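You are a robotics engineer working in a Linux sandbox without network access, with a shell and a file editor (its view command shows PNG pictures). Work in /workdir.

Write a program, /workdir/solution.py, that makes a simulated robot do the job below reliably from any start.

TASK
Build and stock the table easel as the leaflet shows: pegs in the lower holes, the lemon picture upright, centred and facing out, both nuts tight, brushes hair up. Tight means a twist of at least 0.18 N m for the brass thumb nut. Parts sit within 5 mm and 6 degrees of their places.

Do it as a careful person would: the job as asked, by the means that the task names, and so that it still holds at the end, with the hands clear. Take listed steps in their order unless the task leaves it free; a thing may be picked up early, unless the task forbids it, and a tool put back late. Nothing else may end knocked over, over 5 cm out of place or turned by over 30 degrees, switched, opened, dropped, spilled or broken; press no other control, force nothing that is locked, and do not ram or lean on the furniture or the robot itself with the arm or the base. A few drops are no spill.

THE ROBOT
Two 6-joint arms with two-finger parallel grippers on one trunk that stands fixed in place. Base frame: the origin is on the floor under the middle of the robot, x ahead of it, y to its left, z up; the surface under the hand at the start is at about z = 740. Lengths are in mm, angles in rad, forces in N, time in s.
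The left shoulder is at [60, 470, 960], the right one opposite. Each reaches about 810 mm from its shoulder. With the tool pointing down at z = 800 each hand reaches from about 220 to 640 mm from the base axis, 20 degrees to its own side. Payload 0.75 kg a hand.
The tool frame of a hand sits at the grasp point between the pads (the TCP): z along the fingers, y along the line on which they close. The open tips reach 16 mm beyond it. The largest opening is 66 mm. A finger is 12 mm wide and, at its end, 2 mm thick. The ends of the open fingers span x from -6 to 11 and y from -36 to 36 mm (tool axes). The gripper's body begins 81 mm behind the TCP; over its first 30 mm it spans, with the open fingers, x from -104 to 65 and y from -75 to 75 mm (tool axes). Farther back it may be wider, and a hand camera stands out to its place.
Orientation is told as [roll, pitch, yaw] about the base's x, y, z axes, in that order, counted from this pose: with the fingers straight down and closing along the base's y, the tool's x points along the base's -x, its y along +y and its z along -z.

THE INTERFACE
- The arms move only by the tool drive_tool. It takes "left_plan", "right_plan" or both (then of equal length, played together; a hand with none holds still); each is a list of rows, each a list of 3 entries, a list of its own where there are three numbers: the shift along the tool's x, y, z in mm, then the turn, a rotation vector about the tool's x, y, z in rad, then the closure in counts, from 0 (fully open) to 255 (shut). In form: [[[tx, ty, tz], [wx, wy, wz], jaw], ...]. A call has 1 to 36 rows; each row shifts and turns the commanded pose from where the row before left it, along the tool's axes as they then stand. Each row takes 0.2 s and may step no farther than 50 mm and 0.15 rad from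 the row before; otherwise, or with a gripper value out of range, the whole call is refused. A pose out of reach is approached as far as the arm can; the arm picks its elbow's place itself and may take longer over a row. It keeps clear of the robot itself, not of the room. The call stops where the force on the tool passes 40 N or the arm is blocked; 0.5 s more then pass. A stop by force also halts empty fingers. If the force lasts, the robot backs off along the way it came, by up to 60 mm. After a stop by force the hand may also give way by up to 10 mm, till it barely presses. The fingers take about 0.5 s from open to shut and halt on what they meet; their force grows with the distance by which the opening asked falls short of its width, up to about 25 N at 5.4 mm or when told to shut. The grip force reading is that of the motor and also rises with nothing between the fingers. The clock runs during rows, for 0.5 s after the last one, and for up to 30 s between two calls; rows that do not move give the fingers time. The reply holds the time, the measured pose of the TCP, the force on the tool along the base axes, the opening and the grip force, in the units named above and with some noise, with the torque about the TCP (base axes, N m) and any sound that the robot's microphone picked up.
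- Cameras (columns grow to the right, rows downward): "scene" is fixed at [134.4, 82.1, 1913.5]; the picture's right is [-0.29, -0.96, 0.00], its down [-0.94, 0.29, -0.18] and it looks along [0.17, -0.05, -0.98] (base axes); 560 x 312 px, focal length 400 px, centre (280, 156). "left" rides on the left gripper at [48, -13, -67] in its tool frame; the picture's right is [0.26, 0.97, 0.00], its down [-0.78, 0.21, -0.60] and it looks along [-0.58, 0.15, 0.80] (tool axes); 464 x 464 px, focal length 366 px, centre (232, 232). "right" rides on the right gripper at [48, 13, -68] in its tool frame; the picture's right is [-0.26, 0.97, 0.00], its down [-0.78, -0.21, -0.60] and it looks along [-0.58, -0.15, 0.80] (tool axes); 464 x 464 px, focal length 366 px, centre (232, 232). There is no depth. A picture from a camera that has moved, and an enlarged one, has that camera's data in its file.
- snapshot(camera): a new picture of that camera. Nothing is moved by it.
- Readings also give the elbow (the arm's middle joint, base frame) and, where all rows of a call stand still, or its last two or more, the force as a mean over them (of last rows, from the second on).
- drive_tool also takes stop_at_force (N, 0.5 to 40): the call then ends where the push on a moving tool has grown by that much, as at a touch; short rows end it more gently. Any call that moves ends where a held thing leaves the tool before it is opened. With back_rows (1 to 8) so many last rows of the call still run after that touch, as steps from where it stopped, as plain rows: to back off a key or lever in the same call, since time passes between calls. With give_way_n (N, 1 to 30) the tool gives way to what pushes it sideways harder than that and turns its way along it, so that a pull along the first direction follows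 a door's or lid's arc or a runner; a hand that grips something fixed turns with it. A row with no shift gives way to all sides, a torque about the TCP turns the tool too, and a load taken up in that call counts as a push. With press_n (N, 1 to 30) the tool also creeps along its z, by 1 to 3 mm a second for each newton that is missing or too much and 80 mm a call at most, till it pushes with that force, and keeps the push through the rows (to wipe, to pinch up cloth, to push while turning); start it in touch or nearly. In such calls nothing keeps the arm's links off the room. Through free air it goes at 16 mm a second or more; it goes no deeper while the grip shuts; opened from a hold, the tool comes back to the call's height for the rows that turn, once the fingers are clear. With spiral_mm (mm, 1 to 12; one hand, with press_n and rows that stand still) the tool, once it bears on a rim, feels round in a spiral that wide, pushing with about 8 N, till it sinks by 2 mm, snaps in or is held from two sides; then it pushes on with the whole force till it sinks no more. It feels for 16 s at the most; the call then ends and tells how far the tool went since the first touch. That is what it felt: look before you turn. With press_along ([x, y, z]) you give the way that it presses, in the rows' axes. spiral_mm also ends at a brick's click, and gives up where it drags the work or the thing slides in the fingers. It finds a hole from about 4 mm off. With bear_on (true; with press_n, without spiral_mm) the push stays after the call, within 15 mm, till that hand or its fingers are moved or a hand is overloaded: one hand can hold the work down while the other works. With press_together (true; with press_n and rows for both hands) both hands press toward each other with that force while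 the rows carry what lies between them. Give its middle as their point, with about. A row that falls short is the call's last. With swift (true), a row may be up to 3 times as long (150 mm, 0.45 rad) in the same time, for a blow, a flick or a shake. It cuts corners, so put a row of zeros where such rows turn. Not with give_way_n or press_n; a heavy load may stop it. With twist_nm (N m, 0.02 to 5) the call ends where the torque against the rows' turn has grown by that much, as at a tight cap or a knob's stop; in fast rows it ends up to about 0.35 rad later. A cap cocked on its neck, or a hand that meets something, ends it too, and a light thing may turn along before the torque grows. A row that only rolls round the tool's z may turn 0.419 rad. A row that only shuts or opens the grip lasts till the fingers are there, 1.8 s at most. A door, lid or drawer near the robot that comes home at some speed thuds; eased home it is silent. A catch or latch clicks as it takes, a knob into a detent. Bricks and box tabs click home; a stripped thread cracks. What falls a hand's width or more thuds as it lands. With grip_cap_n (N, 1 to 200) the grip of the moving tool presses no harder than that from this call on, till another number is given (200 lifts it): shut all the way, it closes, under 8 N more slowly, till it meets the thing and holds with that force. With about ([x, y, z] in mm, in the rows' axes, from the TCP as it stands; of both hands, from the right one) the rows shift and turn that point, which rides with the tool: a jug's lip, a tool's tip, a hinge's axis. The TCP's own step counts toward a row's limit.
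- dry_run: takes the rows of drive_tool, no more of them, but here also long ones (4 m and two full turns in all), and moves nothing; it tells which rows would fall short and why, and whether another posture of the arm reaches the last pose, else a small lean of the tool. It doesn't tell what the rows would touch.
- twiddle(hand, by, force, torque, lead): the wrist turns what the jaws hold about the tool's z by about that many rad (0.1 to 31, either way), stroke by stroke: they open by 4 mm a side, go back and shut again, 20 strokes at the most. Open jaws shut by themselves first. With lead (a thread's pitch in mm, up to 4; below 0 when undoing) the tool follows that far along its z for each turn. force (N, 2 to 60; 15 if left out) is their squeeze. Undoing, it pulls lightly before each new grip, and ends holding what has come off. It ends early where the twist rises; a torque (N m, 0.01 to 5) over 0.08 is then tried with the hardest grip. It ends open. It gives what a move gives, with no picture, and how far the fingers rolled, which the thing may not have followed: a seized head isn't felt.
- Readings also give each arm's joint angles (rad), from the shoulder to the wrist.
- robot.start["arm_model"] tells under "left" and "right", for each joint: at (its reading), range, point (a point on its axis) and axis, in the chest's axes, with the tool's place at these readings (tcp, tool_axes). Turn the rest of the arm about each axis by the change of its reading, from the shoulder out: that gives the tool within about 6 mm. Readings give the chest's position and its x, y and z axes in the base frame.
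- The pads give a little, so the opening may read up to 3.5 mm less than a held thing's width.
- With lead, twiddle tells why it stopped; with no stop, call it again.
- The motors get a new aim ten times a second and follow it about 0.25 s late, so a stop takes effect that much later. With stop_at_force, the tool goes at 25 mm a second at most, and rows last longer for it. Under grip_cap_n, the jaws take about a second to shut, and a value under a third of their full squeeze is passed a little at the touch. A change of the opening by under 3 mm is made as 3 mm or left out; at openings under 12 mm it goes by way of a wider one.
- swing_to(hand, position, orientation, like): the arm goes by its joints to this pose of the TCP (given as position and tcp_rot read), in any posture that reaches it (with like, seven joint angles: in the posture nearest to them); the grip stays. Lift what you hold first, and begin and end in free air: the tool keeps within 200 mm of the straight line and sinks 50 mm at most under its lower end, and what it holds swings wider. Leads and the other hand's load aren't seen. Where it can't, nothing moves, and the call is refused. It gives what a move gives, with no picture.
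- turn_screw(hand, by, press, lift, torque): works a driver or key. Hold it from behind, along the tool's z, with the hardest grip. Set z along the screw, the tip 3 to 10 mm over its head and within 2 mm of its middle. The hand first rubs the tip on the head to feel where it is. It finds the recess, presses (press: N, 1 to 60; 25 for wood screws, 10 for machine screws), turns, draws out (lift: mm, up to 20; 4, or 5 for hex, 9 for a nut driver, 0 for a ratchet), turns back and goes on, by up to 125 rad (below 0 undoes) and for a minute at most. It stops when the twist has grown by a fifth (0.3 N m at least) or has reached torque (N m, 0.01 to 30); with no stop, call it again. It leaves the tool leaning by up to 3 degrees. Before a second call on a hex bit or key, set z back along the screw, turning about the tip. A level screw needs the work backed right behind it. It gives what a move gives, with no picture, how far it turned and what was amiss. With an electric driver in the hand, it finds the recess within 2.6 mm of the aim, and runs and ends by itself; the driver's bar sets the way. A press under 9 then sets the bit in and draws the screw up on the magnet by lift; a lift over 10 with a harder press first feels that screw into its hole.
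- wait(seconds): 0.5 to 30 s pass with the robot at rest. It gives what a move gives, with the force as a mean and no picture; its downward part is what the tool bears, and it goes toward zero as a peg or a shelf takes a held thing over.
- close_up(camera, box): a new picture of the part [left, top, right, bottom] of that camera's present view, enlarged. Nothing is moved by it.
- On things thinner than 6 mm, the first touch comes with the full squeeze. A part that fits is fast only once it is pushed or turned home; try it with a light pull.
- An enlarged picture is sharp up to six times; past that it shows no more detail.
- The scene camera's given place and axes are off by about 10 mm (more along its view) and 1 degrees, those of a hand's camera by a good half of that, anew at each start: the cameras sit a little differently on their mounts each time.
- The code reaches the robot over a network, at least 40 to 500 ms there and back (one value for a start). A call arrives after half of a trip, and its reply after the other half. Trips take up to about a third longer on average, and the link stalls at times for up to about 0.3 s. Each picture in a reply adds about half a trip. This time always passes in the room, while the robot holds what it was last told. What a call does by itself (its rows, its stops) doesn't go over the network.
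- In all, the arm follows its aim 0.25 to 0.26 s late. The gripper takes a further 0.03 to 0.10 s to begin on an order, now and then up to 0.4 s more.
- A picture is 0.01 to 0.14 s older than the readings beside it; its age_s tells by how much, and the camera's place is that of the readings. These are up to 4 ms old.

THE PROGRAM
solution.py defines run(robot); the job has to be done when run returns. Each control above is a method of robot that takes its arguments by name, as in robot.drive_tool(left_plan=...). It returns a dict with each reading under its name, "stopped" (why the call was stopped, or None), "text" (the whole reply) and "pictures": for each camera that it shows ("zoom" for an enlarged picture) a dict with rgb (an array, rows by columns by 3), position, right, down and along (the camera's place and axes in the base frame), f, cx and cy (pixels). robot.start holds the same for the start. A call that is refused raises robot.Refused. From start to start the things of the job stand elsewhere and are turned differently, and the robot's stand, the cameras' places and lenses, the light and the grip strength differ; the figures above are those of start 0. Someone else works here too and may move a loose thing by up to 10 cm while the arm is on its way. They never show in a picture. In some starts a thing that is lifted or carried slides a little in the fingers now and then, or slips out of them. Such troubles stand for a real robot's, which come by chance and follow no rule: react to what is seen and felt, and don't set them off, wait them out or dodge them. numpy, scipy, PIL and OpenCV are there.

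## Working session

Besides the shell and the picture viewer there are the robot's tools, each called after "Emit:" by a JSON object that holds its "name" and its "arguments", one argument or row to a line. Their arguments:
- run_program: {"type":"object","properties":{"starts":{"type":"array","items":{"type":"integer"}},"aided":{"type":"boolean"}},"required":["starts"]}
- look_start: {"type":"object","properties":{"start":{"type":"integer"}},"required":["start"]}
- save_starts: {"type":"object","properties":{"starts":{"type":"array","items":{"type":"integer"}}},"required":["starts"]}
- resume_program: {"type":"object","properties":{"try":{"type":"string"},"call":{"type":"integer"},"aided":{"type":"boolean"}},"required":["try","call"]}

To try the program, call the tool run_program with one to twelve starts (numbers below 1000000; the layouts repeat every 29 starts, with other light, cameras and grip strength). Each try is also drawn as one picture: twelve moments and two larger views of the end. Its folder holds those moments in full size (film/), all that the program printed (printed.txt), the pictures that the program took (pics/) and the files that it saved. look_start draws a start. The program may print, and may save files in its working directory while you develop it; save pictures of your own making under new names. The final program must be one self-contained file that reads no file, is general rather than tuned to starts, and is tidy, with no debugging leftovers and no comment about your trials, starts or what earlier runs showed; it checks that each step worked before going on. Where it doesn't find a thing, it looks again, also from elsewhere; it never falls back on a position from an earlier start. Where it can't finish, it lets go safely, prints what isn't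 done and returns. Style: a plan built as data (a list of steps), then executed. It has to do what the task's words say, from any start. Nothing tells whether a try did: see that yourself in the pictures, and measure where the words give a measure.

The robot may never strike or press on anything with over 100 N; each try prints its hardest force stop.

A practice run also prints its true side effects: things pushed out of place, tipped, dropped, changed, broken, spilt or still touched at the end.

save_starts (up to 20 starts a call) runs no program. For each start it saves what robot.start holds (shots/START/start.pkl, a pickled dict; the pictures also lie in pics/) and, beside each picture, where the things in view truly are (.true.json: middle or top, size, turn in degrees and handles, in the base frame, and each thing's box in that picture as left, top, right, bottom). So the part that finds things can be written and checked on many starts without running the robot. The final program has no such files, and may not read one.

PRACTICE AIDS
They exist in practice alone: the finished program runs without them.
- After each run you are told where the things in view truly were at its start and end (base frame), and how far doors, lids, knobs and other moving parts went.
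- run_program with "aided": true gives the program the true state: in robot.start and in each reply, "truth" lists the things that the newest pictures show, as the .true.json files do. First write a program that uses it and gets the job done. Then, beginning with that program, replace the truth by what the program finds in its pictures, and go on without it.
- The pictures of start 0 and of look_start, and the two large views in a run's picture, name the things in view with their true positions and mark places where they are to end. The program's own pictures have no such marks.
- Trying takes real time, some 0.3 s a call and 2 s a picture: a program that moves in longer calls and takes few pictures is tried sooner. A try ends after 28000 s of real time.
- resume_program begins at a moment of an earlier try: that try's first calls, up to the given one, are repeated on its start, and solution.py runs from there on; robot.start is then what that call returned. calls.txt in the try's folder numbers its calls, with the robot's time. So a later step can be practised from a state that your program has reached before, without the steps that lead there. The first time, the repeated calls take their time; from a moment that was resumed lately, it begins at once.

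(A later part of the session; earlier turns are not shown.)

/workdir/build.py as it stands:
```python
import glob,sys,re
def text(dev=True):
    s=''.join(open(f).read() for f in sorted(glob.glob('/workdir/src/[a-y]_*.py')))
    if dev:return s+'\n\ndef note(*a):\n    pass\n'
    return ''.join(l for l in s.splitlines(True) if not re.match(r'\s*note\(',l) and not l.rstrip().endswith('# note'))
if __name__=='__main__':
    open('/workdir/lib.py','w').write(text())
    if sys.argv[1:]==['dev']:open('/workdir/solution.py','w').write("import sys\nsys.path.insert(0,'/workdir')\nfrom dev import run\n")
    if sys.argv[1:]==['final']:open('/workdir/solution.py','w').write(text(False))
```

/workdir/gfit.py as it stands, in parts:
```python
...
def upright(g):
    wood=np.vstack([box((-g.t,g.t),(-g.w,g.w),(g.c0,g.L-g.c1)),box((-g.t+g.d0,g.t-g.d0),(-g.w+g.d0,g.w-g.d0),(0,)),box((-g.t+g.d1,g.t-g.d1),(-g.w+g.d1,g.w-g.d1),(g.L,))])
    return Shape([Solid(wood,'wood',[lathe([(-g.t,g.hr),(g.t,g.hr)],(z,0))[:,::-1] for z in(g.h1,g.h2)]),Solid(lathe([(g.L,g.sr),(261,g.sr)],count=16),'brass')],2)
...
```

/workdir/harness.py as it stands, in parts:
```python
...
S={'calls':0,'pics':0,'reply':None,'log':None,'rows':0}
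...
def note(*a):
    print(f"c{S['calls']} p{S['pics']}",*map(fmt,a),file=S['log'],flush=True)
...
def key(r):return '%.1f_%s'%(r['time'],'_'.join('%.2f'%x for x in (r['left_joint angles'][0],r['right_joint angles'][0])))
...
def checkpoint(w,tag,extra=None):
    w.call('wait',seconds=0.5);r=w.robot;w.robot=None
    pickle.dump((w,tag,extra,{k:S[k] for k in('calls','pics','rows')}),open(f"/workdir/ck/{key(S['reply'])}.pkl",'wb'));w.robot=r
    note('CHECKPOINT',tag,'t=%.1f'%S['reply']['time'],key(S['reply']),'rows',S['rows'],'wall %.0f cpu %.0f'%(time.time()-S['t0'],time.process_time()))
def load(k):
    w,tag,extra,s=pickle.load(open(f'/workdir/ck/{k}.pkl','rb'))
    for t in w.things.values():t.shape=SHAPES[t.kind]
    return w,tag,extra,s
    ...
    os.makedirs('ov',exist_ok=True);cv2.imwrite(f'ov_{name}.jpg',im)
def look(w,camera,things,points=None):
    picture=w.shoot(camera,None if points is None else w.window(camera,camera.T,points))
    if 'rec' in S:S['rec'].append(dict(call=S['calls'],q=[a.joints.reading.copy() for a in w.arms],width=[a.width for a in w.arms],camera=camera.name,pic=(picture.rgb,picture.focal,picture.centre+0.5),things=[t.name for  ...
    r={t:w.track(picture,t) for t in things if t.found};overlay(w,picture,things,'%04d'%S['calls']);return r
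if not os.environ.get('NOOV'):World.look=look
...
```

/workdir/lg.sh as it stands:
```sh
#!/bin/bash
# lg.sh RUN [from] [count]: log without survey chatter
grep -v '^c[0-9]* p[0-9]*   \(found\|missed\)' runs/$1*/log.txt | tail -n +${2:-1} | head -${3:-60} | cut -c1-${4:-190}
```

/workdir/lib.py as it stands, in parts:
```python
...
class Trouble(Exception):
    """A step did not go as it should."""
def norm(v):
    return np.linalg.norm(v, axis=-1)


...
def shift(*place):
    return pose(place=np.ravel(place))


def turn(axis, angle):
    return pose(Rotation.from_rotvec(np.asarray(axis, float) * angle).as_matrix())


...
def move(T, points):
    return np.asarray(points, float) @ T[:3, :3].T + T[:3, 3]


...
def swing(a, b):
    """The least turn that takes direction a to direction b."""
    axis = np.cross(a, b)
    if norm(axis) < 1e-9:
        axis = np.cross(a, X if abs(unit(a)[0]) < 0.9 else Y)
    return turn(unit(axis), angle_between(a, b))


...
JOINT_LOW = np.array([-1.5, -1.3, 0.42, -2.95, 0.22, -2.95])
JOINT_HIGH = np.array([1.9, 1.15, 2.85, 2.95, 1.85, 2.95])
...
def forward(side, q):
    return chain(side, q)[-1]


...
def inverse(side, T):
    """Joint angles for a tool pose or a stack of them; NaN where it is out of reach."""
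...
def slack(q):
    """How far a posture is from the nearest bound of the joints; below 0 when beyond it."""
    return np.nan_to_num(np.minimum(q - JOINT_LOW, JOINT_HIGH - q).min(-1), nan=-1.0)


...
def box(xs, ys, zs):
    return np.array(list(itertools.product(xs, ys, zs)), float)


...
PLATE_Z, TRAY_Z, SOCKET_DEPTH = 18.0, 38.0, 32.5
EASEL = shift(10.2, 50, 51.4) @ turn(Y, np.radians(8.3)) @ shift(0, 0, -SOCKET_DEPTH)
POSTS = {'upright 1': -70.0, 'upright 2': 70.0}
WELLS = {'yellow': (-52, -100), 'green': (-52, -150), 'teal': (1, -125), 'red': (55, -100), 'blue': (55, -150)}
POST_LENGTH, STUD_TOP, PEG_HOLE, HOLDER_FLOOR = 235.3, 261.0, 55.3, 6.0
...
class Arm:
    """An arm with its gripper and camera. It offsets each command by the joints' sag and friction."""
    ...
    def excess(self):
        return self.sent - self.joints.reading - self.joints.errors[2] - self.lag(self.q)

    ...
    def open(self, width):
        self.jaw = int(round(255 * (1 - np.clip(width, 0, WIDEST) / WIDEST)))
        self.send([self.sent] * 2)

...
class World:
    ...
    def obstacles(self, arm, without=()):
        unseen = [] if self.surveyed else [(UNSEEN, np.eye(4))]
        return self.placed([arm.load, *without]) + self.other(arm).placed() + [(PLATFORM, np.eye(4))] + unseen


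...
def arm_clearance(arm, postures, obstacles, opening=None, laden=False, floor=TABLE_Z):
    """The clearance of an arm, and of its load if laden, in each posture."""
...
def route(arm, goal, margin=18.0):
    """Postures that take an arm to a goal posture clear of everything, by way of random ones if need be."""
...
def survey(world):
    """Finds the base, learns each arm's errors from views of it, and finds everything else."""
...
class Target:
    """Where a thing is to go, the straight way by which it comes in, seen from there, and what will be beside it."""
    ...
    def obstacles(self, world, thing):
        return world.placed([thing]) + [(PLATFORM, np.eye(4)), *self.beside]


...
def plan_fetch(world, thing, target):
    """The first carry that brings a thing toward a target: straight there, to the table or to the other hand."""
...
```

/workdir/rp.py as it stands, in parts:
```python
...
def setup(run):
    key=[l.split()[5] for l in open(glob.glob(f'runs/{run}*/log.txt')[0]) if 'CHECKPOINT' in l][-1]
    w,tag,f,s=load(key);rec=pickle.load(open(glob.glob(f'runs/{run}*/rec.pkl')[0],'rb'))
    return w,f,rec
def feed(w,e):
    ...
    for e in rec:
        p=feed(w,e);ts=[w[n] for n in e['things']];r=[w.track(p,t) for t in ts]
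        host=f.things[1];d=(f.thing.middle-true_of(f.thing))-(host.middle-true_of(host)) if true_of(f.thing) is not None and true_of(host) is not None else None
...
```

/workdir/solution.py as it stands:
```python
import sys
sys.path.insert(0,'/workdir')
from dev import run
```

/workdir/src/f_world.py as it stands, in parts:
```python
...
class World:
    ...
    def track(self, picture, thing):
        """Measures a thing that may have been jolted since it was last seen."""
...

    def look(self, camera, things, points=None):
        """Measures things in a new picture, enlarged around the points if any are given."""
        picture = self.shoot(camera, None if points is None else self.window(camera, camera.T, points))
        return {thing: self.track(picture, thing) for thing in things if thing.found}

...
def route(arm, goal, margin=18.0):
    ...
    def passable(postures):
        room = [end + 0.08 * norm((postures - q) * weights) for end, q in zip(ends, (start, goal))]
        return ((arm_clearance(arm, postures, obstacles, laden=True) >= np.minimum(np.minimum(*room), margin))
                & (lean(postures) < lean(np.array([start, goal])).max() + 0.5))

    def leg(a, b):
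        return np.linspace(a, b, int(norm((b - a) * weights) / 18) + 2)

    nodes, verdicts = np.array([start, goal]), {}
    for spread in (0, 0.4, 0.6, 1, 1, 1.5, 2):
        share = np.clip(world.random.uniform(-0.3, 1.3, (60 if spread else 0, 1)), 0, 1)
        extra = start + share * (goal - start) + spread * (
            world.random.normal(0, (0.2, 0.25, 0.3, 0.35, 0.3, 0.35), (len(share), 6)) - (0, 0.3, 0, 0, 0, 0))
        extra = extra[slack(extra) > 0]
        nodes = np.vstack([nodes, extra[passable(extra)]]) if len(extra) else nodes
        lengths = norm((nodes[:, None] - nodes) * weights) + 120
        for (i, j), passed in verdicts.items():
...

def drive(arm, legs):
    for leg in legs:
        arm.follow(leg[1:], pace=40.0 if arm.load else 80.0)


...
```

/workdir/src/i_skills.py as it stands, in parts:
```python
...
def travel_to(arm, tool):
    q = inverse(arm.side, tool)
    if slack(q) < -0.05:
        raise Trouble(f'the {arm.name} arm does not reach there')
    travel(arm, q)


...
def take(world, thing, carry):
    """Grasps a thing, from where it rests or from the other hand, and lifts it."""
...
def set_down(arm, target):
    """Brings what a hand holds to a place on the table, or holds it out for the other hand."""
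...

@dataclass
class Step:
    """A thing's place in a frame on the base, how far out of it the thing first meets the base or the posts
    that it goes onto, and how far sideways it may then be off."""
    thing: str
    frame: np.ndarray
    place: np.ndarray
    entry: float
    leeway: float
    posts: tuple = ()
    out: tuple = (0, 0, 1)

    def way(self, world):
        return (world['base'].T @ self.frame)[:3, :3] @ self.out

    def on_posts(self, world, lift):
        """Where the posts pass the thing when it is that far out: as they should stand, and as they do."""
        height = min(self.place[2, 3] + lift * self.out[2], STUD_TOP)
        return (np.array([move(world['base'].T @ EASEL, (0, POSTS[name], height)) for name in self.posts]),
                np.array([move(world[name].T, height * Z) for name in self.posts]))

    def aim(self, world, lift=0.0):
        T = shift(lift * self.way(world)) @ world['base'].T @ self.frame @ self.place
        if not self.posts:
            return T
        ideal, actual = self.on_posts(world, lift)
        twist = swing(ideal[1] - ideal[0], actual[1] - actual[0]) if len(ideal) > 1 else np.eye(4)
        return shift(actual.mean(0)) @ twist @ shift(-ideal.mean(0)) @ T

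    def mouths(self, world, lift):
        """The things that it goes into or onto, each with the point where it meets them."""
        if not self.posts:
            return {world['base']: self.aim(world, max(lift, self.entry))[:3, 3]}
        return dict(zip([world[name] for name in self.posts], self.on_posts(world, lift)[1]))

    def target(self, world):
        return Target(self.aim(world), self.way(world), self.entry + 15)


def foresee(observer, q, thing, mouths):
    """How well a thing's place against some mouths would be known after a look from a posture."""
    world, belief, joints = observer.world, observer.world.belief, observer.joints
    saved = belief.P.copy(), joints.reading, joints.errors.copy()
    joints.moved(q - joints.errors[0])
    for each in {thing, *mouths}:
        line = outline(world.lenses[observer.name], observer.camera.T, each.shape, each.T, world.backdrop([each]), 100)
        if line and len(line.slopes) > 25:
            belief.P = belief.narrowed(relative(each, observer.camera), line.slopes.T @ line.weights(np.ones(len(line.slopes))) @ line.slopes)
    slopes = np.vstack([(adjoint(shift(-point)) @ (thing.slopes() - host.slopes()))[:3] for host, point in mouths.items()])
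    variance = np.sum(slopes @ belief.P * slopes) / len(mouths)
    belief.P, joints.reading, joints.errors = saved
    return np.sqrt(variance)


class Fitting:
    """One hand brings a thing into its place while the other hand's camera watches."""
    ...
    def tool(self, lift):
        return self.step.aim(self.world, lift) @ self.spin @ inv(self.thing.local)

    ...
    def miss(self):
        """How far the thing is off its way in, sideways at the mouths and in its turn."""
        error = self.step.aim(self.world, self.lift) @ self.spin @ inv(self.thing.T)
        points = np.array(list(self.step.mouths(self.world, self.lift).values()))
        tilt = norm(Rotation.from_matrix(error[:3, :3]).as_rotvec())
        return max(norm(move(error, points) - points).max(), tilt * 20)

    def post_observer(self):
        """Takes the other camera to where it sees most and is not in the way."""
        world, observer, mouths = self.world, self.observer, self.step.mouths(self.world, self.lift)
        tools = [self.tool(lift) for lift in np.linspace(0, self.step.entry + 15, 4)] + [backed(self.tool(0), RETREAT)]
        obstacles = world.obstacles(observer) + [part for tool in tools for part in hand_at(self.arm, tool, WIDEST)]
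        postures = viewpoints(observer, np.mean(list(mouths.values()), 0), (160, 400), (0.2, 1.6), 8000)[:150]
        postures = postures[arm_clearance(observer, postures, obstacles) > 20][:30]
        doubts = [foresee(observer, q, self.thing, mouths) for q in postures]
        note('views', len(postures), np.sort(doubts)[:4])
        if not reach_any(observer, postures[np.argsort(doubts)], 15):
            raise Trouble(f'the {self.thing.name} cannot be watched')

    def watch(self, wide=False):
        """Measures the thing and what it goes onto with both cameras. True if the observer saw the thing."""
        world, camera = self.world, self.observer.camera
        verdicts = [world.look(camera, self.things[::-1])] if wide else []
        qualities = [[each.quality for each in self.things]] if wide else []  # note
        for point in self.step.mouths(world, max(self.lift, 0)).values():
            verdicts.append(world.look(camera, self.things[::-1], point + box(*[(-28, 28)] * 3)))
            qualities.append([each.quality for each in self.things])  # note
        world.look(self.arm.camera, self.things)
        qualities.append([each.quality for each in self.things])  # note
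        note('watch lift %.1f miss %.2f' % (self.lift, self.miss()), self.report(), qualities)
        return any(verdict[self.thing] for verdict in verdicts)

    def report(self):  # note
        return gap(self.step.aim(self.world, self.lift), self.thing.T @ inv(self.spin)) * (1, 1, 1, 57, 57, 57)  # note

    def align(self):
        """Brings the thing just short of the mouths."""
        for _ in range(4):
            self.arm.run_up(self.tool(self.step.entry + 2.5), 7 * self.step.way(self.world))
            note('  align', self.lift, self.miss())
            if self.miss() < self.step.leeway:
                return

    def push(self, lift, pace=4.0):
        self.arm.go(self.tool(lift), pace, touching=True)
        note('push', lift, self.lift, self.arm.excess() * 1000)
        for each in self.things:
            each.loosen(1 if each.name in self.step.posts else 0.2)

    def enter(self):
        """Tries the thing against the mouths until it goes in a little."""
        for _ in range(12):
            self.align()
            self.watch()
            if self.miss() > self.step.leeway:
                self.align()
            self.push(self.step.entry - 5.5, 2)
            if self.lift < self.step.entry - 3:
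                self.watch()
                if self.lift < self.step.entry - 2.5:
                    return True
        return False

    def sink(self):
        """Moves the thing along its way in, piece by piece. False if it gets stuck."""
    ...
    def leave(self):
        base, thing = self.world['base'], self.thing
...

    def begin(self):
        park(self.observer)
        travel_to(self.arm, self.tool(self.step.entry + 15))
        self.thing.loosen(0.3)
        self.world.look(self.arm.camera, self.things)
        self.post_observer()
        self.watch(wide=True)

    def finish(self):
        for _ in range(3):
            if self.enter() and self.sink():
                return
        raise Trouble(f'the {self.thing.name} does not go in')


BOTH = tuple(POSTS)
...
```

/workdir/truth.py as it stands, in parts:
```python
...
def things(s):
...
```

```bash
cd /workdir; python3 - <<'EOF'
p='src/i_skills.py';s=open(p).read()
a=s.index('@dataclass\nclass Step');b=s.index('def foresee')
s=s[:a]+'''@dataclass
class Step:
    """A thing's place in a frame on the base and its way in. It is free at clear mm out of its place, meets the
    base or the posts at entry mm, and may then be off sideways by the leeway."""
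    thing: str
    frame: np.ndarray
    place: np.ndarray
    clear: float
    entry: float
    leeway: float
    posts: tuple = ()
    out: tuple = (0, 0, 1)

    def way(self, world):
        return (world['base'].T @ self.frame)[:3, :3] @ self.out

    def on_posts(self, world, lift):
        """Where the posts pass the thing when it is that far out: as they should stand, and as they do."""
        height = min(self.place[2, 3] + lift * self.out[2], STUD_TOP)
        return (np.array([move(world['base'].T @ EASEL, (0, POSTS[name], height)) for name in self.posts]),
                np.array([move(world[name].T, height * Z) for name in self.posts]))

    def aim(self, world, lift=0.0):
        """The thing's pose on its way in. The posts have play, and a thing that slides on them draws them upright."""
        T = shift(lift * self.way(world)) @ world['base'].T @ self.frame @ self.place
        if not self.posts:
            return T
        ideal, actual = self.on_posts(world, lift)
        actual += (ideal - actual) * np.clip((self.entry - 20 - lift) / 30, 0, 0.7)
        twist = swing(ideal[1] - ideal[0], actual[1] - actual[0]) if len(ideal) > 1 else np.eye(4)
        return shift(actual.mean(0)) @ twist @ shift(-ideal.mean(0)) @ T

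    def mouths(self, world, lift):
        """The things that it goes into or onto, each with the point where it meets them."""
        if not self.posts:
            return {world['base']: self.aim(world, max(lift, self.entry))[:3, 3]}
        return dict(zip([world[name] for name in self.posts], self.on_posts(world, lift)[1]))

    def target(self, world):
        return Target(self.aim(world), self.way(world), self.clear)


'''+s[b:]
s=s.replace("np.linspace(0, self.step.entry + 15, 4)]","np.linspace(0, self.step.clear, 5)]")
s=s.replace("travel_to(self.arm, self.tool(self.step.entry + 15))","travel_to(self.arm, self.tool(self.step.clear))")
a=s.index('    def watch(self');b=s.index('    def report')
s=s[:a]+'''    def watch(self, wide=False):
        """Measures the thing and what it goes onto with both cameras. True if the observer saw the thing."""
        world, camera = self.world, self.observer.camera
        verdicts = [world.look(camera, self.things[::-1])] if wide else []
        qualities = [[each.quality for each in self.things]] if wide else []  # note
        for point in self.step.mouths(world, max(self.lift, 0)).values():
            verdicts.append(world.look(camera, self.things[::-1], point + box(*[(-28, 28)] * 3)))
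            qualities.append([each.quality for each in self.things])  # note
        world.look(self.arm.camera, self.things, jolted=False)
        qualities.append([each.quality for each in self.things])  # note
        note('watch lift %.1f miss %.2f' % (self.lift, self.miss()), self.report(), qualities)
        return any(verdict[self.thing] for verdict in verdicts)

'''+s[b:]
s=s.replace("""        for _ in range(12):
            self.align()
            self.watch()
""","""        for attempt in range(9):
            self.align()
            if attempt % 3 == 2:
                self.post_observer()
            self.watch(wide=attempt % 3 == 2)
""")
s=s.replace("""        for _ in range(3):
            if self.enter() and self.sink():""","""        for _ in range(1):
            if self.enter() and self.sink():""")
s=s.replace("note('push', lift, self.lift, self.arm.excess() * 1000)","note('push', lift, self.lift, self.arm.excess() * 1000)")
s=s.replace("""            note('  align', self.lift, self.miss())
            if self.miss() < self.step.leeway:
                return
""","""            if self.miss() < self.step.leeway:
                break
        note('  align', _ + 1, self.lift, self.miss())
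""")
a=s.index('BOTH = ')
s=s[:a]+'''BOTH, FLAT = tuple(POSTS), np.eye(4)
PLAN = ([Step(name, EASEL, shift(0, y, 0), SOCKET_DEPTH + 15, SOCKET_DEPTH, 0.9) for name, y in POSTS.items()]
        + [Step(f'peg {k}', EASEL, shift(11, y, PEG_HOLE) @ turn(Y, -np.pi / 2), 35, 18, 0.9, (name,), (-1, 0, 0))
           for k, (name, y) in enumerate(POSTS.items(), 1)]
        + [Step('ledge', EASEL, shift(0, 0, 62.3), STUD_TOP - 47, POST_LENGTH - 62.3, 1.3, BOTH),
           Step('canvas', EASEL, shift(-17, 0, 76), 25, 7, 1.8, BOTH),
           Step('clamp', EASEL, shift(0, 0, 198), STUD_TOP - 185, POST_LENGTH - 206, 1.3, BOTH),
           Step('rail', EASEL, shift(0, 0, POST_LENGTH), 41, STUD_TOP - POST_LENGTH, 0.9, BOTH)]
        + [Step(f'nut {k}', EASEL, shift(0, y, STUD_TOP), 15, 0, 0.6, (name,)) for k, (name, y) in enumerate(POSTS.items(), 1)]
        + [Step(name, FLAT, shift(*WELLS[colour], PLATE_Z + 1), 34, 19, leeway) for name, colour, leeway in (
            ('green pot', 'green', 0.7), ('yellow pot', 'yellow', 0.7), ('cup', 'teal', 1.5),
            ('red brush', 'red', 1.5), ('blue brush', 'blue', 1.5))])
'''
open(p,'w').write(s)
p='src/f_world.py';s=open(p).read()
s=s.replace("def look(self, camera, things, points=None):","def look(self, camera, things, points=None, jolted=True):")
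s=s.replace("return {thing: self.track(picture, thing) for thing in things if thing.found}","return {thing: (self.track if jolted else self.measure)(picture, thing) for thing in things if thing.found}")
open(p,'w').write(s)
p='harness.py';s=open(p).read()
s=s.replace("def look(w,camera,things,points=None):","def look(w,camera,things,points=None,jolted=True):").replace("r={t:w.track(picture,t)","r={t:(w.track if jolted else w.measure)(picture,t)").replace("truth=S.get('truth')))","truth=S.get('truth'),jolted=jolted))")
open(p,'w').write(s)
p='rp.py';s=open(p).read()
s=s.replace("""    key=[l.split()[5] for l in open(glob.glob(f'runs/{run}*/log.txt')[0]) if 'CHECKPOINT' in l][-1]
    w,tag,f,s=load(key);rec=pickle.load(open(glob.glob(f'runs/{run}*/rec.pkl')[0],'rb'))
""","""    run,i=run.split('/');key,rec=pickle.load(open(glob.glob(f'runs/{run}*/rec{i}.pkl')[0],'rb'))
    w,tag,f,s=load(key);f.step=PLAN[int(i)]
""").replace("r=[w.track(p,t) for t in ts]","r=[(w.track if e['jolted'] else w.measure)(p,t) for t in ts]")
open(p,'w').write(s)
EOF
cat > dev.py <<'EOF'
from harness import *
LAST=8
def run(robot):
    w,tag,f=begin(robot)
    try:
        if tag is None:
            survey(w);checkpoint(w,0);tag=0
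        for i in range(tag,LAST):
            step=PLAN[i];thing=w[step.thing];note('STEP',step.thing)
            if f is None:
                for k in range(4):
                    target=step.target(w);carry=plan_fetch(w,thing,target);note('carry',carry.arm.name,carry.cost,carry.target is target)
                    take(w,thing,carry)
                    if carry.target is target:break
                    set_down(carry.arm,carry.target)
                f=Fitting(step,carry.arm)
            f.step=step;checkpoint(w,i,f);k=key(S['reply']);S['rec']=[]
            try:f.begin();f.finish();f.leave()
            finally:pickle.dump((k,S.pop('rec')),open(f'rec{i}.pkl','wb'))
            f=None;checkpoint(w,i+1)
    except Exception as e:
        note(traceback.format_exc());print('FAILED',repr(e))
EOF
python3 build.py dev
```

```text
(no output)
```

Emit:
{"name": "resume_program", "arguments": {
  "try": "025_start4",
  "call": 191,
  "aided": true
}}

```text
start 4: the program ran to its end; ended at 415 s after 14 calls; force stops 0; side effects: ez peg is still touched; picture: runs/028_start4/film.png
truly, at the start (base frame, mm): easel upright middle [433.0, 320.0, 747.0], turned -92.0 degrees; easel upright middle [436.0, 370.0, 747.0], turned -91.0 degrees; canvas ledge middle [417.0, 532.0, 750.0], turned 167.0 degrees; small lemon canvas middle [578.0, -238.0, 811.0], turned -85.0 degrees; canvas clamp middle [364.0, -142.0, 750.0], turned 73.0 degrees; easel head rail middle [514.0, 421.0, 747.0], turned -6.0 degrees; teal water cup middle [364.0, -309.0, 768.0], turned 74.0 degrees; little yellow pot middle [387.0, 42.0, 760.0], turned 170.0 degrees; little green pot middle [268.0, -161.0, 760.0], turned -36.0 degrees; short red brush middle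 [488.0, -291.0, 819.0], turned -86.0 degrees; short blue brush middle [485.0, -251.0, 819.0], turned -86.0 degrees; brass thumb nut middle [291.0, 61.0, 748.0], turned 170.0 degrees; brass thumb nut middle [469.0, -400.0, 748.0], turned 95.0 degrees; peg holder middle [484.0, -231.0, 752.0], turned -86.0 degrees; canvas holder middle [578.0, -238.0, 752.0], turned -85.0 degrees; easel base middle [514.0, 100.0, 767.0], turned -90.0 degrees
truly, at the end (base frame, mm): easel upright middle [542.0, 80.0, 889.0], turned -90.0 degrees; ledge peg middle [280.0, -393.0, 798.0], turned 78.0 degrees; easel upright middle [540.0, 220.0, 889.0], turned -90.0 degrees; canvas ledge middle [417.0, 532.0, 750.0], turned 167.0 degrees; small lemon canvas middle [578.0, -238.0, 811.0], turned -85.0 degrees; canvas clamp middle [364.0, -142.0, 750.0], turned 73.0 degrees; easel head rail middle [514.0, 421.0, 747.0], turned -6.0 degrees; teal water cup middle [364.0, -309.0, 768.0], turned 74.0 degrees; little yellow pot middle [387.0, 42.0, 760.0], turned 170.0 degrees; little green pot middle [268.0, -161.0, 760.0], turned -36.0 degrees; short red brush middle [488.0, -291.0, 819.0], turned -86.0 degrees; short blue brush middle [485.0, -251.0, 819.0], turned -86.0 degrees; brass thumb nut middle [291.0, 61.0, 748.0], turned 170.0 degrees; brass thumb nut middle [469.0, -400.0, 748.0], turned 95.0 degrees; peg holder middle [484.0, -231.0, 752.0], turned -86.0 degrees; canvas holder middle [578.0, -238.0, 752.0], turned -85.0 degrees
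FAILED Trouble('no way was found for the right arm')
```

```bash
cd /workdir; ./lg.sh 028 1 120 150
```

```text
c191 p0 STEP peg 1
c191 p0 carry right 0.58 True
c197 p1 hover peg 1 True 0.93 (-1.06 -0.03 0.13 0.00 -0.00 0.00)
c199 p2 near True 1.00 (-1.08 -0.03 0.14 0.00 -0.00 0.00)
c201 p2 at (0.14 -0.57 -0.68 0.00 0.00 0.00)
c202 p2 shut 12.60 14.00 (0.24 -0.22 -0.68 -0.00 0.00 -0.00)
c204 p3 held True 1.00 12.60 (0.23 -0.19 -1.03 0.00 -0.00 -0.00)
c205 p3 CHECKPOINT 2 t=414.9 414.9_-0.89_-0.11 rows 85 wall 36 cpu 3
c205 p3 Traceback (most recent call last):
  File "/workdir/dev.py", line 18, in run
    try:f.begin();f.finish();f.leave()
        ~~~~~~~^^
  File "/workdir/lib.py", line 1848, in begin
    travel_to(self.arm, self.tool(self.step.clear))
    ~~~~~~~~~^^^^^^^^^^^^^^^^^^^^^^^^^^^^^^^^^^^^^^
  File "/workdir/lib.py", line 1609, in travel_to
    travel(arm, q)
    ~~~~~~^^^^^^^^
  File "/workdir/lib.py", line 1061, in travel
    drive(arm, route(arm, goal))
               ~~~~~^^^^^^^^^^^
  File "/workdir/lib.py", line 1051, in route
    raise Trouble(f'no way was found for the {arm.name} arm')
lib.Trouble: no way was found for the right arm
```

```bash
cd /workdir; cat > t1.py <<'EOF'
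from rp import *
w,tag,f,s=load('414.9_-0.89_-0.11');arm=f.arm
goal=inverse(arm.side,f.tool(35));print(arm.q,goal,slack(goal));obs=w.obstacles(arm)
print(arm_clearance(arm,np.array([arm.q,goal]),obs,laden=True),f.tool(35))
for n,t in w.things.items():
    if t is not arm.load:
        c=arm_clearance(arm,goal[None],[(t.shape,t.T)],laden=True,floor=0)[0]
        if c<30:print(n,c)
print('table',arm_clearance(arm,goal[None],[],laden=True),'plat',arm_clearance(arm,goal[None],[(PLATFORM,np.eye(4))],floor=0))
print(arm_clearance(arm,np.linspace(arm.q,goal,20),obs,laden=True))
for k in range(5):
    t=time.time()
    try:print(len(route(arm,goal)),time.time()-t)
    except Trouble:print('fail',time.time()-t)
EOF
OMP_NUM_THREADS=1 python3 t1.py
```

```text
[-0.1   0.46  2.16  0.52  1.3   0.33] [ 1.    0.94  1.01 -0.47  0.56  1.54] 0.21216803320591815
[30.   15.65] [[ -0.84   0.07   0.53 464.85]
 [  0.32   0.87   0.39  76.81]
 [ -0.43   0.5   -0.75 828.99]
 [  0.     0.     0.     1.  ]]
base 20.996543519392432
upright 1 16.939033419478122
table [30.] plat [15.65]
[ 30.    23.31  12.69   3.46  -4.28 -10.44 -14.96 -17.8  -18.9  -18.27 -15.89 -11.8   -6.01  -9.36   9.88  -4.33  -5.1    6.9    9.74  15.65]
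fail 5.5490899085998535
fail 5.077366828918457
fail 4.9979774951934814
fail 5.367985248565674
2 3.7604775428771973
```

```bash
cd /workdir; python3 - <<'EOF'
p='src/f_world.py';s=open(p).read()
a=s.index('    nodes, verdicts = np.array([start, goal])');b=s.index('def drive(')
s=s[:a]+'''    def around(q):
        """Postures above and behind one."""
        tools = [shift(0, 0, up) @ forward(arm.side, q) @ shift(0, 0, -back)
                 for up, back in ((70, 0), (180, 0), (320, 0), (0, 70), (80, 70), (200, 140))]
        return np.vstack([inverse(arm.side, np.array(tools)), q - np.outer((0.25, 0.55, 0.9), np.eye(6)[1])])

    nodes, verdicts = np.array([start, goal]), {}
    for spread in (0, 0.2, 0.3, 0.5, 0.5, 1, 1, 1.5, 2):
        extra = np.vstack([around(start), around(goal)])
        if spread:
            mixed = nodes[world.random.integers(len(nodes), size=(2, 30))]
            extra = mixed[0] + world.random.uniform(0, 0.5, (30, 1)) * (mixed[1] - mixed[0])
            extra += spread * (world.random.normal(0, (0.3, 0.25, 0.3, 0.5, 0.4, 0.5), (30, 6)) - (0, 0.3, 0, 0, 0, 0))
        extra = extra[slack(extra) > 0]
        nodes = np.vstack([nodes, extra[passable(extra)]]) if len(extra) else nodes
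        lengths = norm((nodes[:, None] - nodes) * weights) + 120
        for _ in range(80):
            failed = np.array([edge for edge, passed in verdicts.items() if not passed], int).reshape(-1, 2)
            blame = 15 * np.bincount(failed.ravel(), minlength=len(nodes))
            costs = lengths + blame + blame[:, None]
            costs[failed[:, 0], failed[:, 1]] = costs[failed[:, 1], failed[:, 0]] = np.inf
            before = dijkstra(costs, indices=1, return_predecessors=True)[1]
            if before[0] < 0:
                break
            way = [0]
            while way[-1] != 1:
                way.append(before[way[-1]])
            for i, j in zip(way, way[1:]):
                if (i, j) not in verdicts:
                    verdicts[i, j] = passable(leg(nodes[i], nodes[j])).all()
                if not verdicts[i, j]:
                    break
            else:
                return [leg(nodes[i], nodes[j]) for i, j in zip(way, way[1:])]
    raise Trouble(f'no way was found for the {arm.name} arm')


'''+s[b:]
open(p,'w').write(s)
EOF
python3 build.py; cat > t_route.py <<'EOF'
from rp import *
w,tag,f,s=load('414.9_-0.89_-0.11');arm=f.arm;rng=np.random.default_rng(1)
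goal=inverse(arm.side,f.tool(35))
for k in range(3):
    t=time.time()
    try:print(len(route(arm,goal)),time.time()-t)
    except Trouble:print('fail',time.time()-t)
for arm in w.arms:
    other=w.other(arm);other.joints.reading=Arm.PARKED.copy()
    Q=rng.uniform(JOINT_LOW+.1,JOINT_HIGH-.1,(30000,6));T=forward(arm.side,Q);Q=Q[(T[:,0,3]>250)&(T[:,2,3]>750)&(T[:,2,3]<1050)&(T[:,2,2]<.3)&(norm(T[:,:2,3]-(480,100))<350)][:600]
    c=arm_clearance(arm,Q,w.obstacles(arm),laden=True);Q=Q[(c>4)&(c<25)];print(len(Q));R=[]
    for a,b in zip(Q[0:60:2],Q[1:60:2]):
        arm.joints.reading=a-arm.joints.errors.sum(0);t=time.time()
        try:n=len(route(arm,b))
        except Trouble:n=-1
        R.append('%d/%.1f'%(n,time.time()-t))
    print(*R)
EOF
OMP_NUM_THREADS=1 python3 t_route.py
```

```text
3 0.6761031150817871
3 0.6502540111541748
3 0.6597580909729004
100
2/0.0 2/0.0 2/0.1 1/0.0 2/0.0 2/0.2 3/0.3 2/0.1 2/0.0 1/0.0 2/0.1 2/0.0 2/0.0 2/0.1 2/0.0 1/0.0 2/0.1 2/0.1 2/0.0 1/0.0 2/0.1 2/0.0 1/0.0 2/0.0 2/0.0 3/0.3 3/0.1 2/0.0 2/0.0 3/0.7
128
3/0.2 2/0.0 2/0.1 1/0.0 2/0.0 2/0.0 2/0.0 2/0.0 2/0.1 2/0.0 2/0.0 1/0.0 2/0.1 2/0.0 2/0.1 2/0.0 2/0.0 2/0.0 1/0.0 1/0.0 3/0.2 1/0.0 2/0.0 1/0.0 2/0.0 2/0.0 3/0.1 1/0.0 2/0.0 2/0.1
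```

Emit:
{"name": "resume_program", "arguments": {
  "try": "025_start4",
  "call": 191,
  "aided": true
}}

```text
start 4: the program ran to its end; ended at 478 s after 44 calls; force stops 0; side effects: none; picture: runs/029_start4/film.png
truly, at the start (base frame, mm): easel upright middle [433.0, 320.0, 747.0], turned -92.0 degrees; easel upright middle [436.0, 370.0, 747.0], turned -91.0 degrees; canvas ledge middle [417.0, 532.0, 750.0], turned 167.0 degrees; small lemon canvas middle [578.0, -238.0, 811.0], turned -85.0 degrees; canvas clamp middle [364.0, -142.0, 750.0], turned 73.0 degrees; easel head rail middle [514.0, 421.0, 747.0], turned -6.0 degrees; teal water cup middle [364.0, -309.0, 768.0], turned 74.0 degrees; little yellow pot middle [387.0, 42.0, 760.0], turned 170.0 degrees; little green pot middle [268.0, -161.0, 760.0], turned -36.0 degrees; short red brush middle [488.0, -291.0, 819.0], turned -86.0 degrees; short blue brush middle [485.0, -251.0, 819.0], turned -86.0 degrees; brass thumb nut middle [291.0, 61.0, 748.0], turned 170.0 degrees; brass thumb nut middle [469.0, -400.0, 748.0], turned 95.0 degrees; peg holder middle [484.0, -231.0, 752.0], turned -86.0 degrees; canvas holder middle [578.0, -238.0, 752.0], turned -85.0 degrees; easel base middle [514.0, 100.0, 767.0], turned -90.0 degrees
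truly, at the end (base frame, mm): easel upright middle [542.0, 80.0, 889.0], turned -90.0 degrees; ledge peg middle [516.0, 80.0, 816.0], turned 90.0 degrees; easel upright middle [541.0, 220.0, 889.0], turned -90.0 degrees; ledge peg middle [678.0, -141.0, 763.0], turned 45.0 degrees; canvas ledge middle [417.0, 532.0, 750.0], turned 167.0 degrees; small lemon canvas middle [578.0, -238.0, 811.0], turned -85.0 degrees; canvas clamp middle [364.0, -142.0, 750.0], turned 73.0 degrees; easel head rail middle [514.0, 421.0, 747.0], turned -6.0 degrees; teal water cup middle [364.0, -309.0, 768.0], turned 74.0 degrees; little yellow pot middle [387.0, 42.0, 760.0], turned 170.0 degrees; little green pot middle [268.0, -161.0, 760.0], turned -36.0 degrees; short red brush middle [488.0, -291.0, 819.0], turned -86.0 degrees; short blue brush middle [485.0, -251.0, 819.0], turned -86.0 degrees; brass thumb nut middle [291.0, 61.0, 748.0], turned 170.0 degrees; brass thumb nut middle [469.0, -400.0, 748.0], turned 95.0 degrees; easel base middle [514.0, 100.0, 767.0], turned -90.0 degrees
FAILED Trouble('no grasp was found for the peg 2')
```

```bash
cd /workdir; ./lg.sh 029 9 120 150
```

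```text
c208 p4 views 30 (0.58 0.58 0.59 0.59)
c212 p7 watch lift 41.1 miss 5.55 (1.29 4.91 -0.00 0.87 -0.25 -0.02) [[0.60 0.75 0.91] [0.55 0.84 0.76] [0.71 0.82 1.00]]
c216 p7   align 4 21.04 1.34
c218 p9 watch lift 21.7 miss 1.18 (-1.11 -0.15 0.00 -0.08 0.28 0.23) [[0.59 0.85 0.65] [0.65 0.97 0.93]]
c222 p9   align 4 19.15 0.81
c223 p9 push 12.50 12.60 (1.15 4.70 -5.89 -3.29 4.44 -0.23)
c225 p11 watch lift 12.7 miss 0.68 (0.51 -0.45 0.00 -0.03 0.05 -0.09) [[0.68 0.85 0.58] [0.63 0.93 0.86]]
c226 p11 push -2 -0.17 (-2.98 0.34 -2.00 -3.49 3.78 0.92)
c229 p14 watch lift -0.1 miss 0.43 (0.22 0.35 0.00 0.18 -0.78 -0.94) [[1.00 0.83 0.83] [0.90 0.74 0.66] [0.69 0.74 0.76]]
c234 p17 watch lift 0.2 miss 0.56 (0.35 0.36 -0.00 -0.11 -1.29 -0.92) [[0.52 0.89 0.86] [0.94 0.94 0.78] [1.00 0.65 0.82]]
c235 p17 CHECKPOINT 3 t=477.9 477.9_0.56_0.96 rows 297 wall 107 cpu 6
c235 p17 STEP peg 2
c235 p17 Traceback (most recent call last):
  File "/workdir/dev.py", line 12, in run
    target=step.target(w);carry=plan_fetch(w,thing,target);note('carry',carry.arm.name,carry.cost,carry.target is target)
                                ~~~~~~~~~~^^^^^^^^^^^^^^^^
  File "/workdir/lib.py", line 1597, in plan_fetch
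    raise Trouble(f'no grasp was found for the {thing.name}')
lib.Trouble: no grasp was found for the peg 2
```

```bash
cd /workdir; ls; wc -l src/*.py; cat dev.py; cat harness.py
```

```text
__pycache__
build.py
caldata.pkl
caldata2.pkl
calfit.py
calfit2.py
calfit3.py
calposes.pkl
ck
dev.py
dev_loop.py
errfit.py
fake.py
fingfit.py
fric.py
g2.py
geo18.pkl
geo_fit.pkl
geofit.py
getcal.py
gfit.py
gfit2.py
harness.py
kin.py
lg.sh
lib.py
mont.py
offs.pkl
old_dev.py
old_z_dev.py
ov.py
parts.py
pics
replay.py
rp.py
runs
shots
solution.py
src
start0
t1.py
t_cal.py
t_canvas.py
t_find.py
t_goal.py
t_peg.py
t_plan.py
t_route.py
truth.py
v
vis.py
  162 src/a_geometry.py
  190 src/b_shapes.py
  214 src/c_vision.py
  132 src/d_belief.py
  179 src/e_arm.py
  199 src/f_world.py
  309 src/g_find.py
  213 src/h_grasp.py
  283 src/i_skills.py
 1881 total
from harness import *
LAST=8
def run(robot):
    w,tag,f=begin(robot)
    try:
        if tag is None:
            survey(w);checkpoint(w,0);tag=0
        for i in range(tag,LAST):
            step=PLAN[i];thing=w[step.thing];note('STEP',step.thing)
            if f is None:
                for k in range(4):
                    target=step.target(w);carry=plan_fetch(w,thing,target);note('carry',carry.arm.name,carry.cost,carry.target is target)
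                    take(w,thing,carry)
                    if carry.target is target:break
                    set_down(carry.arm,carry.target)
                f=Fitting(step,carry.arm)
            f.step=step;checkpoint(w,i,f);k=key(S['reply']);S['rec']=[]
            try:f.begin();f.finish();f.leave()
            finally:pickle.dump((k,S.pop('rec')),open(f'rec{i}.pkl','wb'))
            f=None;checkpoint(w,i+1)
    except Exception as e:
        note(traceback.format_exc());print('FAILED',repr(e))
import pickle,time,glob,os,traceback,json,lib
from lib import *
np.set_printoptions(precision=2,suppress=True,linewidth=220)
S={'calls':0,'pics':0,'reply':None,'log':None,'rows':0}
def fmt(a):
    if isinstance(a,(float,np.floating)):return '%.2f'%a
    if isinstance(a,(list,tuple)):return '['+' '.join(map(fmt,a))+']'
    if isinstance(a,np.ndarray) and a.ndim==1:return '('+' '.join(map(fmt,a))+')'
    return '-' if a is None else str(a)
def note(*a):
    print(f"c{S['calls']} p{S['pics']}",*map(fmt,a),file=S['log'],flush=True)
lib.note=note
def key(r):return '%.1f_%s'%(r['time'],'_'.join('%.2f'%x for x in (r['left_joint angles'][0],r['right_joint angles'][0])))
class Counting:
    def __init__(s,robot):s.r=robot;s.start=robot.start;s.Refused=robot.Refused
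    def __getattr__(s,n):
        def f(**k):
            r=getattr(s.r,n)(**k);S['calls']+=1;S['pics']+=n in('snapshot','close_up');S['rows']+=len(k.get('left_plan',k.get('right_plan',[])))
            if 'left_joint angles' in r:S['reply']=r
            if r.get('truth'):S['truth']=r['truth']
            if r.get('stopped'):note('STOP',r['stopped'])
            if r.get('sound') or 'sound' in r['text'] or 'hear' in r['text']:note('SOUND',[l for l in r['text'].splitlines() if 'sound' in l or 'hear' in l])
            return r
        return f
def checkpoint(w,tag,extra=None):
    w.call('wait',seconds=0.5);r=w.robot;w.robot=None
    pickle.dump((w,tag,extra,{k:S[k] for k in('calls','pics','rows')}),open(f"/workdir/ck/{key(S['reply'])}.pkl",'wb'));w.robot=r
    note('CHECKPOINT',tag,'t=%.1f'%S['reply']['time'],key(S['reply']),'rows',S['rows'],'wall %.0f cpu %.0f'%(time.time()-S['t0'],time.process_time()))
def load(k):
    w,tag,extra,s=pickle.load(open(f'/workdir/ck/{k}.pkl','rb'))
    for t in w.things.values():t.shape=SHAPES[t.kind]
    return w,tag,extra,s
def begin(robot):
    S['log']=open('log.txt','w');S['t0']=time.time();robot=Counting(robot)
    if robot.start['time']<5:return World(robot),None,None
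    k=key(robot.start);t=float(k.split('_')[0])
    ks=[os.path.basename(f)[:-4] for f in glob.glob('/workdir/ck/*_'+k.split('_',1)[1]+'.pkl')]
    w,tag,extra,s=load(min(ks,key=lambda x:abs(float(x.split('_')[0])-t)));w.robot=robot;S['calls']=s['calls'];S['reply']=robot.start
    return w,tag,extra
def overlay(w,picture,things,name):
    im=np.ascontiguousarray(picture.rgb[...,::-1]).copy()
    for t in things:
        if not t.found:continue
        line=outline(picture,picture.camera.T,t.shape,t.T,w.backdrop([t]))
        if line is None:continue
        e,c=find_edges(picture,line,3)
        for p,ee,cc in zip(line.pixels[::2],e[::2],c[::2]):
            cv2.circle(im,tuple(np.rint(p*8).astype(int)),7,(0,255,0) if cc>.3 and abs(ee)<2*line.grain else (255,0,0) if cc>.3 else (0,0,255),-1,cv2.LINE_AA,3)
    os.makedirs('ov',exist_ok=True);cv2.imwrite(f'ov_{name}.jpg',im)
def look(w,camera,things,points=None,jolted=True):
    picture=w.shoot(camera,None if points is None else w.window(camera,camera.T,points))
    if 'rec' in S:S['rec'].append(dict(call=S['calls'],q=[a.joints.reading.copy() for a in w.arms],width=[a.width for a in w.arms],camera=camera.name,pic=(picture.rgb,picture.focal,picture.centre+0.5),things=[t.name for t in things],truth=S.get('truth'),jolted=jolted))
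    r={t:(w.track if jolted else w.measure)(picture,t) for t in things if t.found};overlay(w,picture,things,'%04d'%S['calls']);return r
if not os.environ.get('NOOV'):World.look=look
def force(arm):
    r=S['reply'];return np.array(r[arm.name+'_force']),arm.excess()*1000
KIND={'base':'easel base','upright':'easel upright','peg':'ledge peg','ledge':'canvas ledge','canvas':'small lemon canvas','clamp':'canvas clamp','rail':'easel head rail','nut':'brass thumb nut','cup':'teal water cup','yellow pot':'little yellow pot','green pot':'little green pot','red brush':'short red brush','blue brush':'short blue brush','holder':'canvas holder','rack':'peg holder'}
def true_of(t):
    tr=S.get('truth') or []
    c=[np.array(x['centre'],float) for x in tr if x['name']==KIND.get(t.kind)]
    return min(c,key=lambda p:norm(p-t.middle)) if c else None
```

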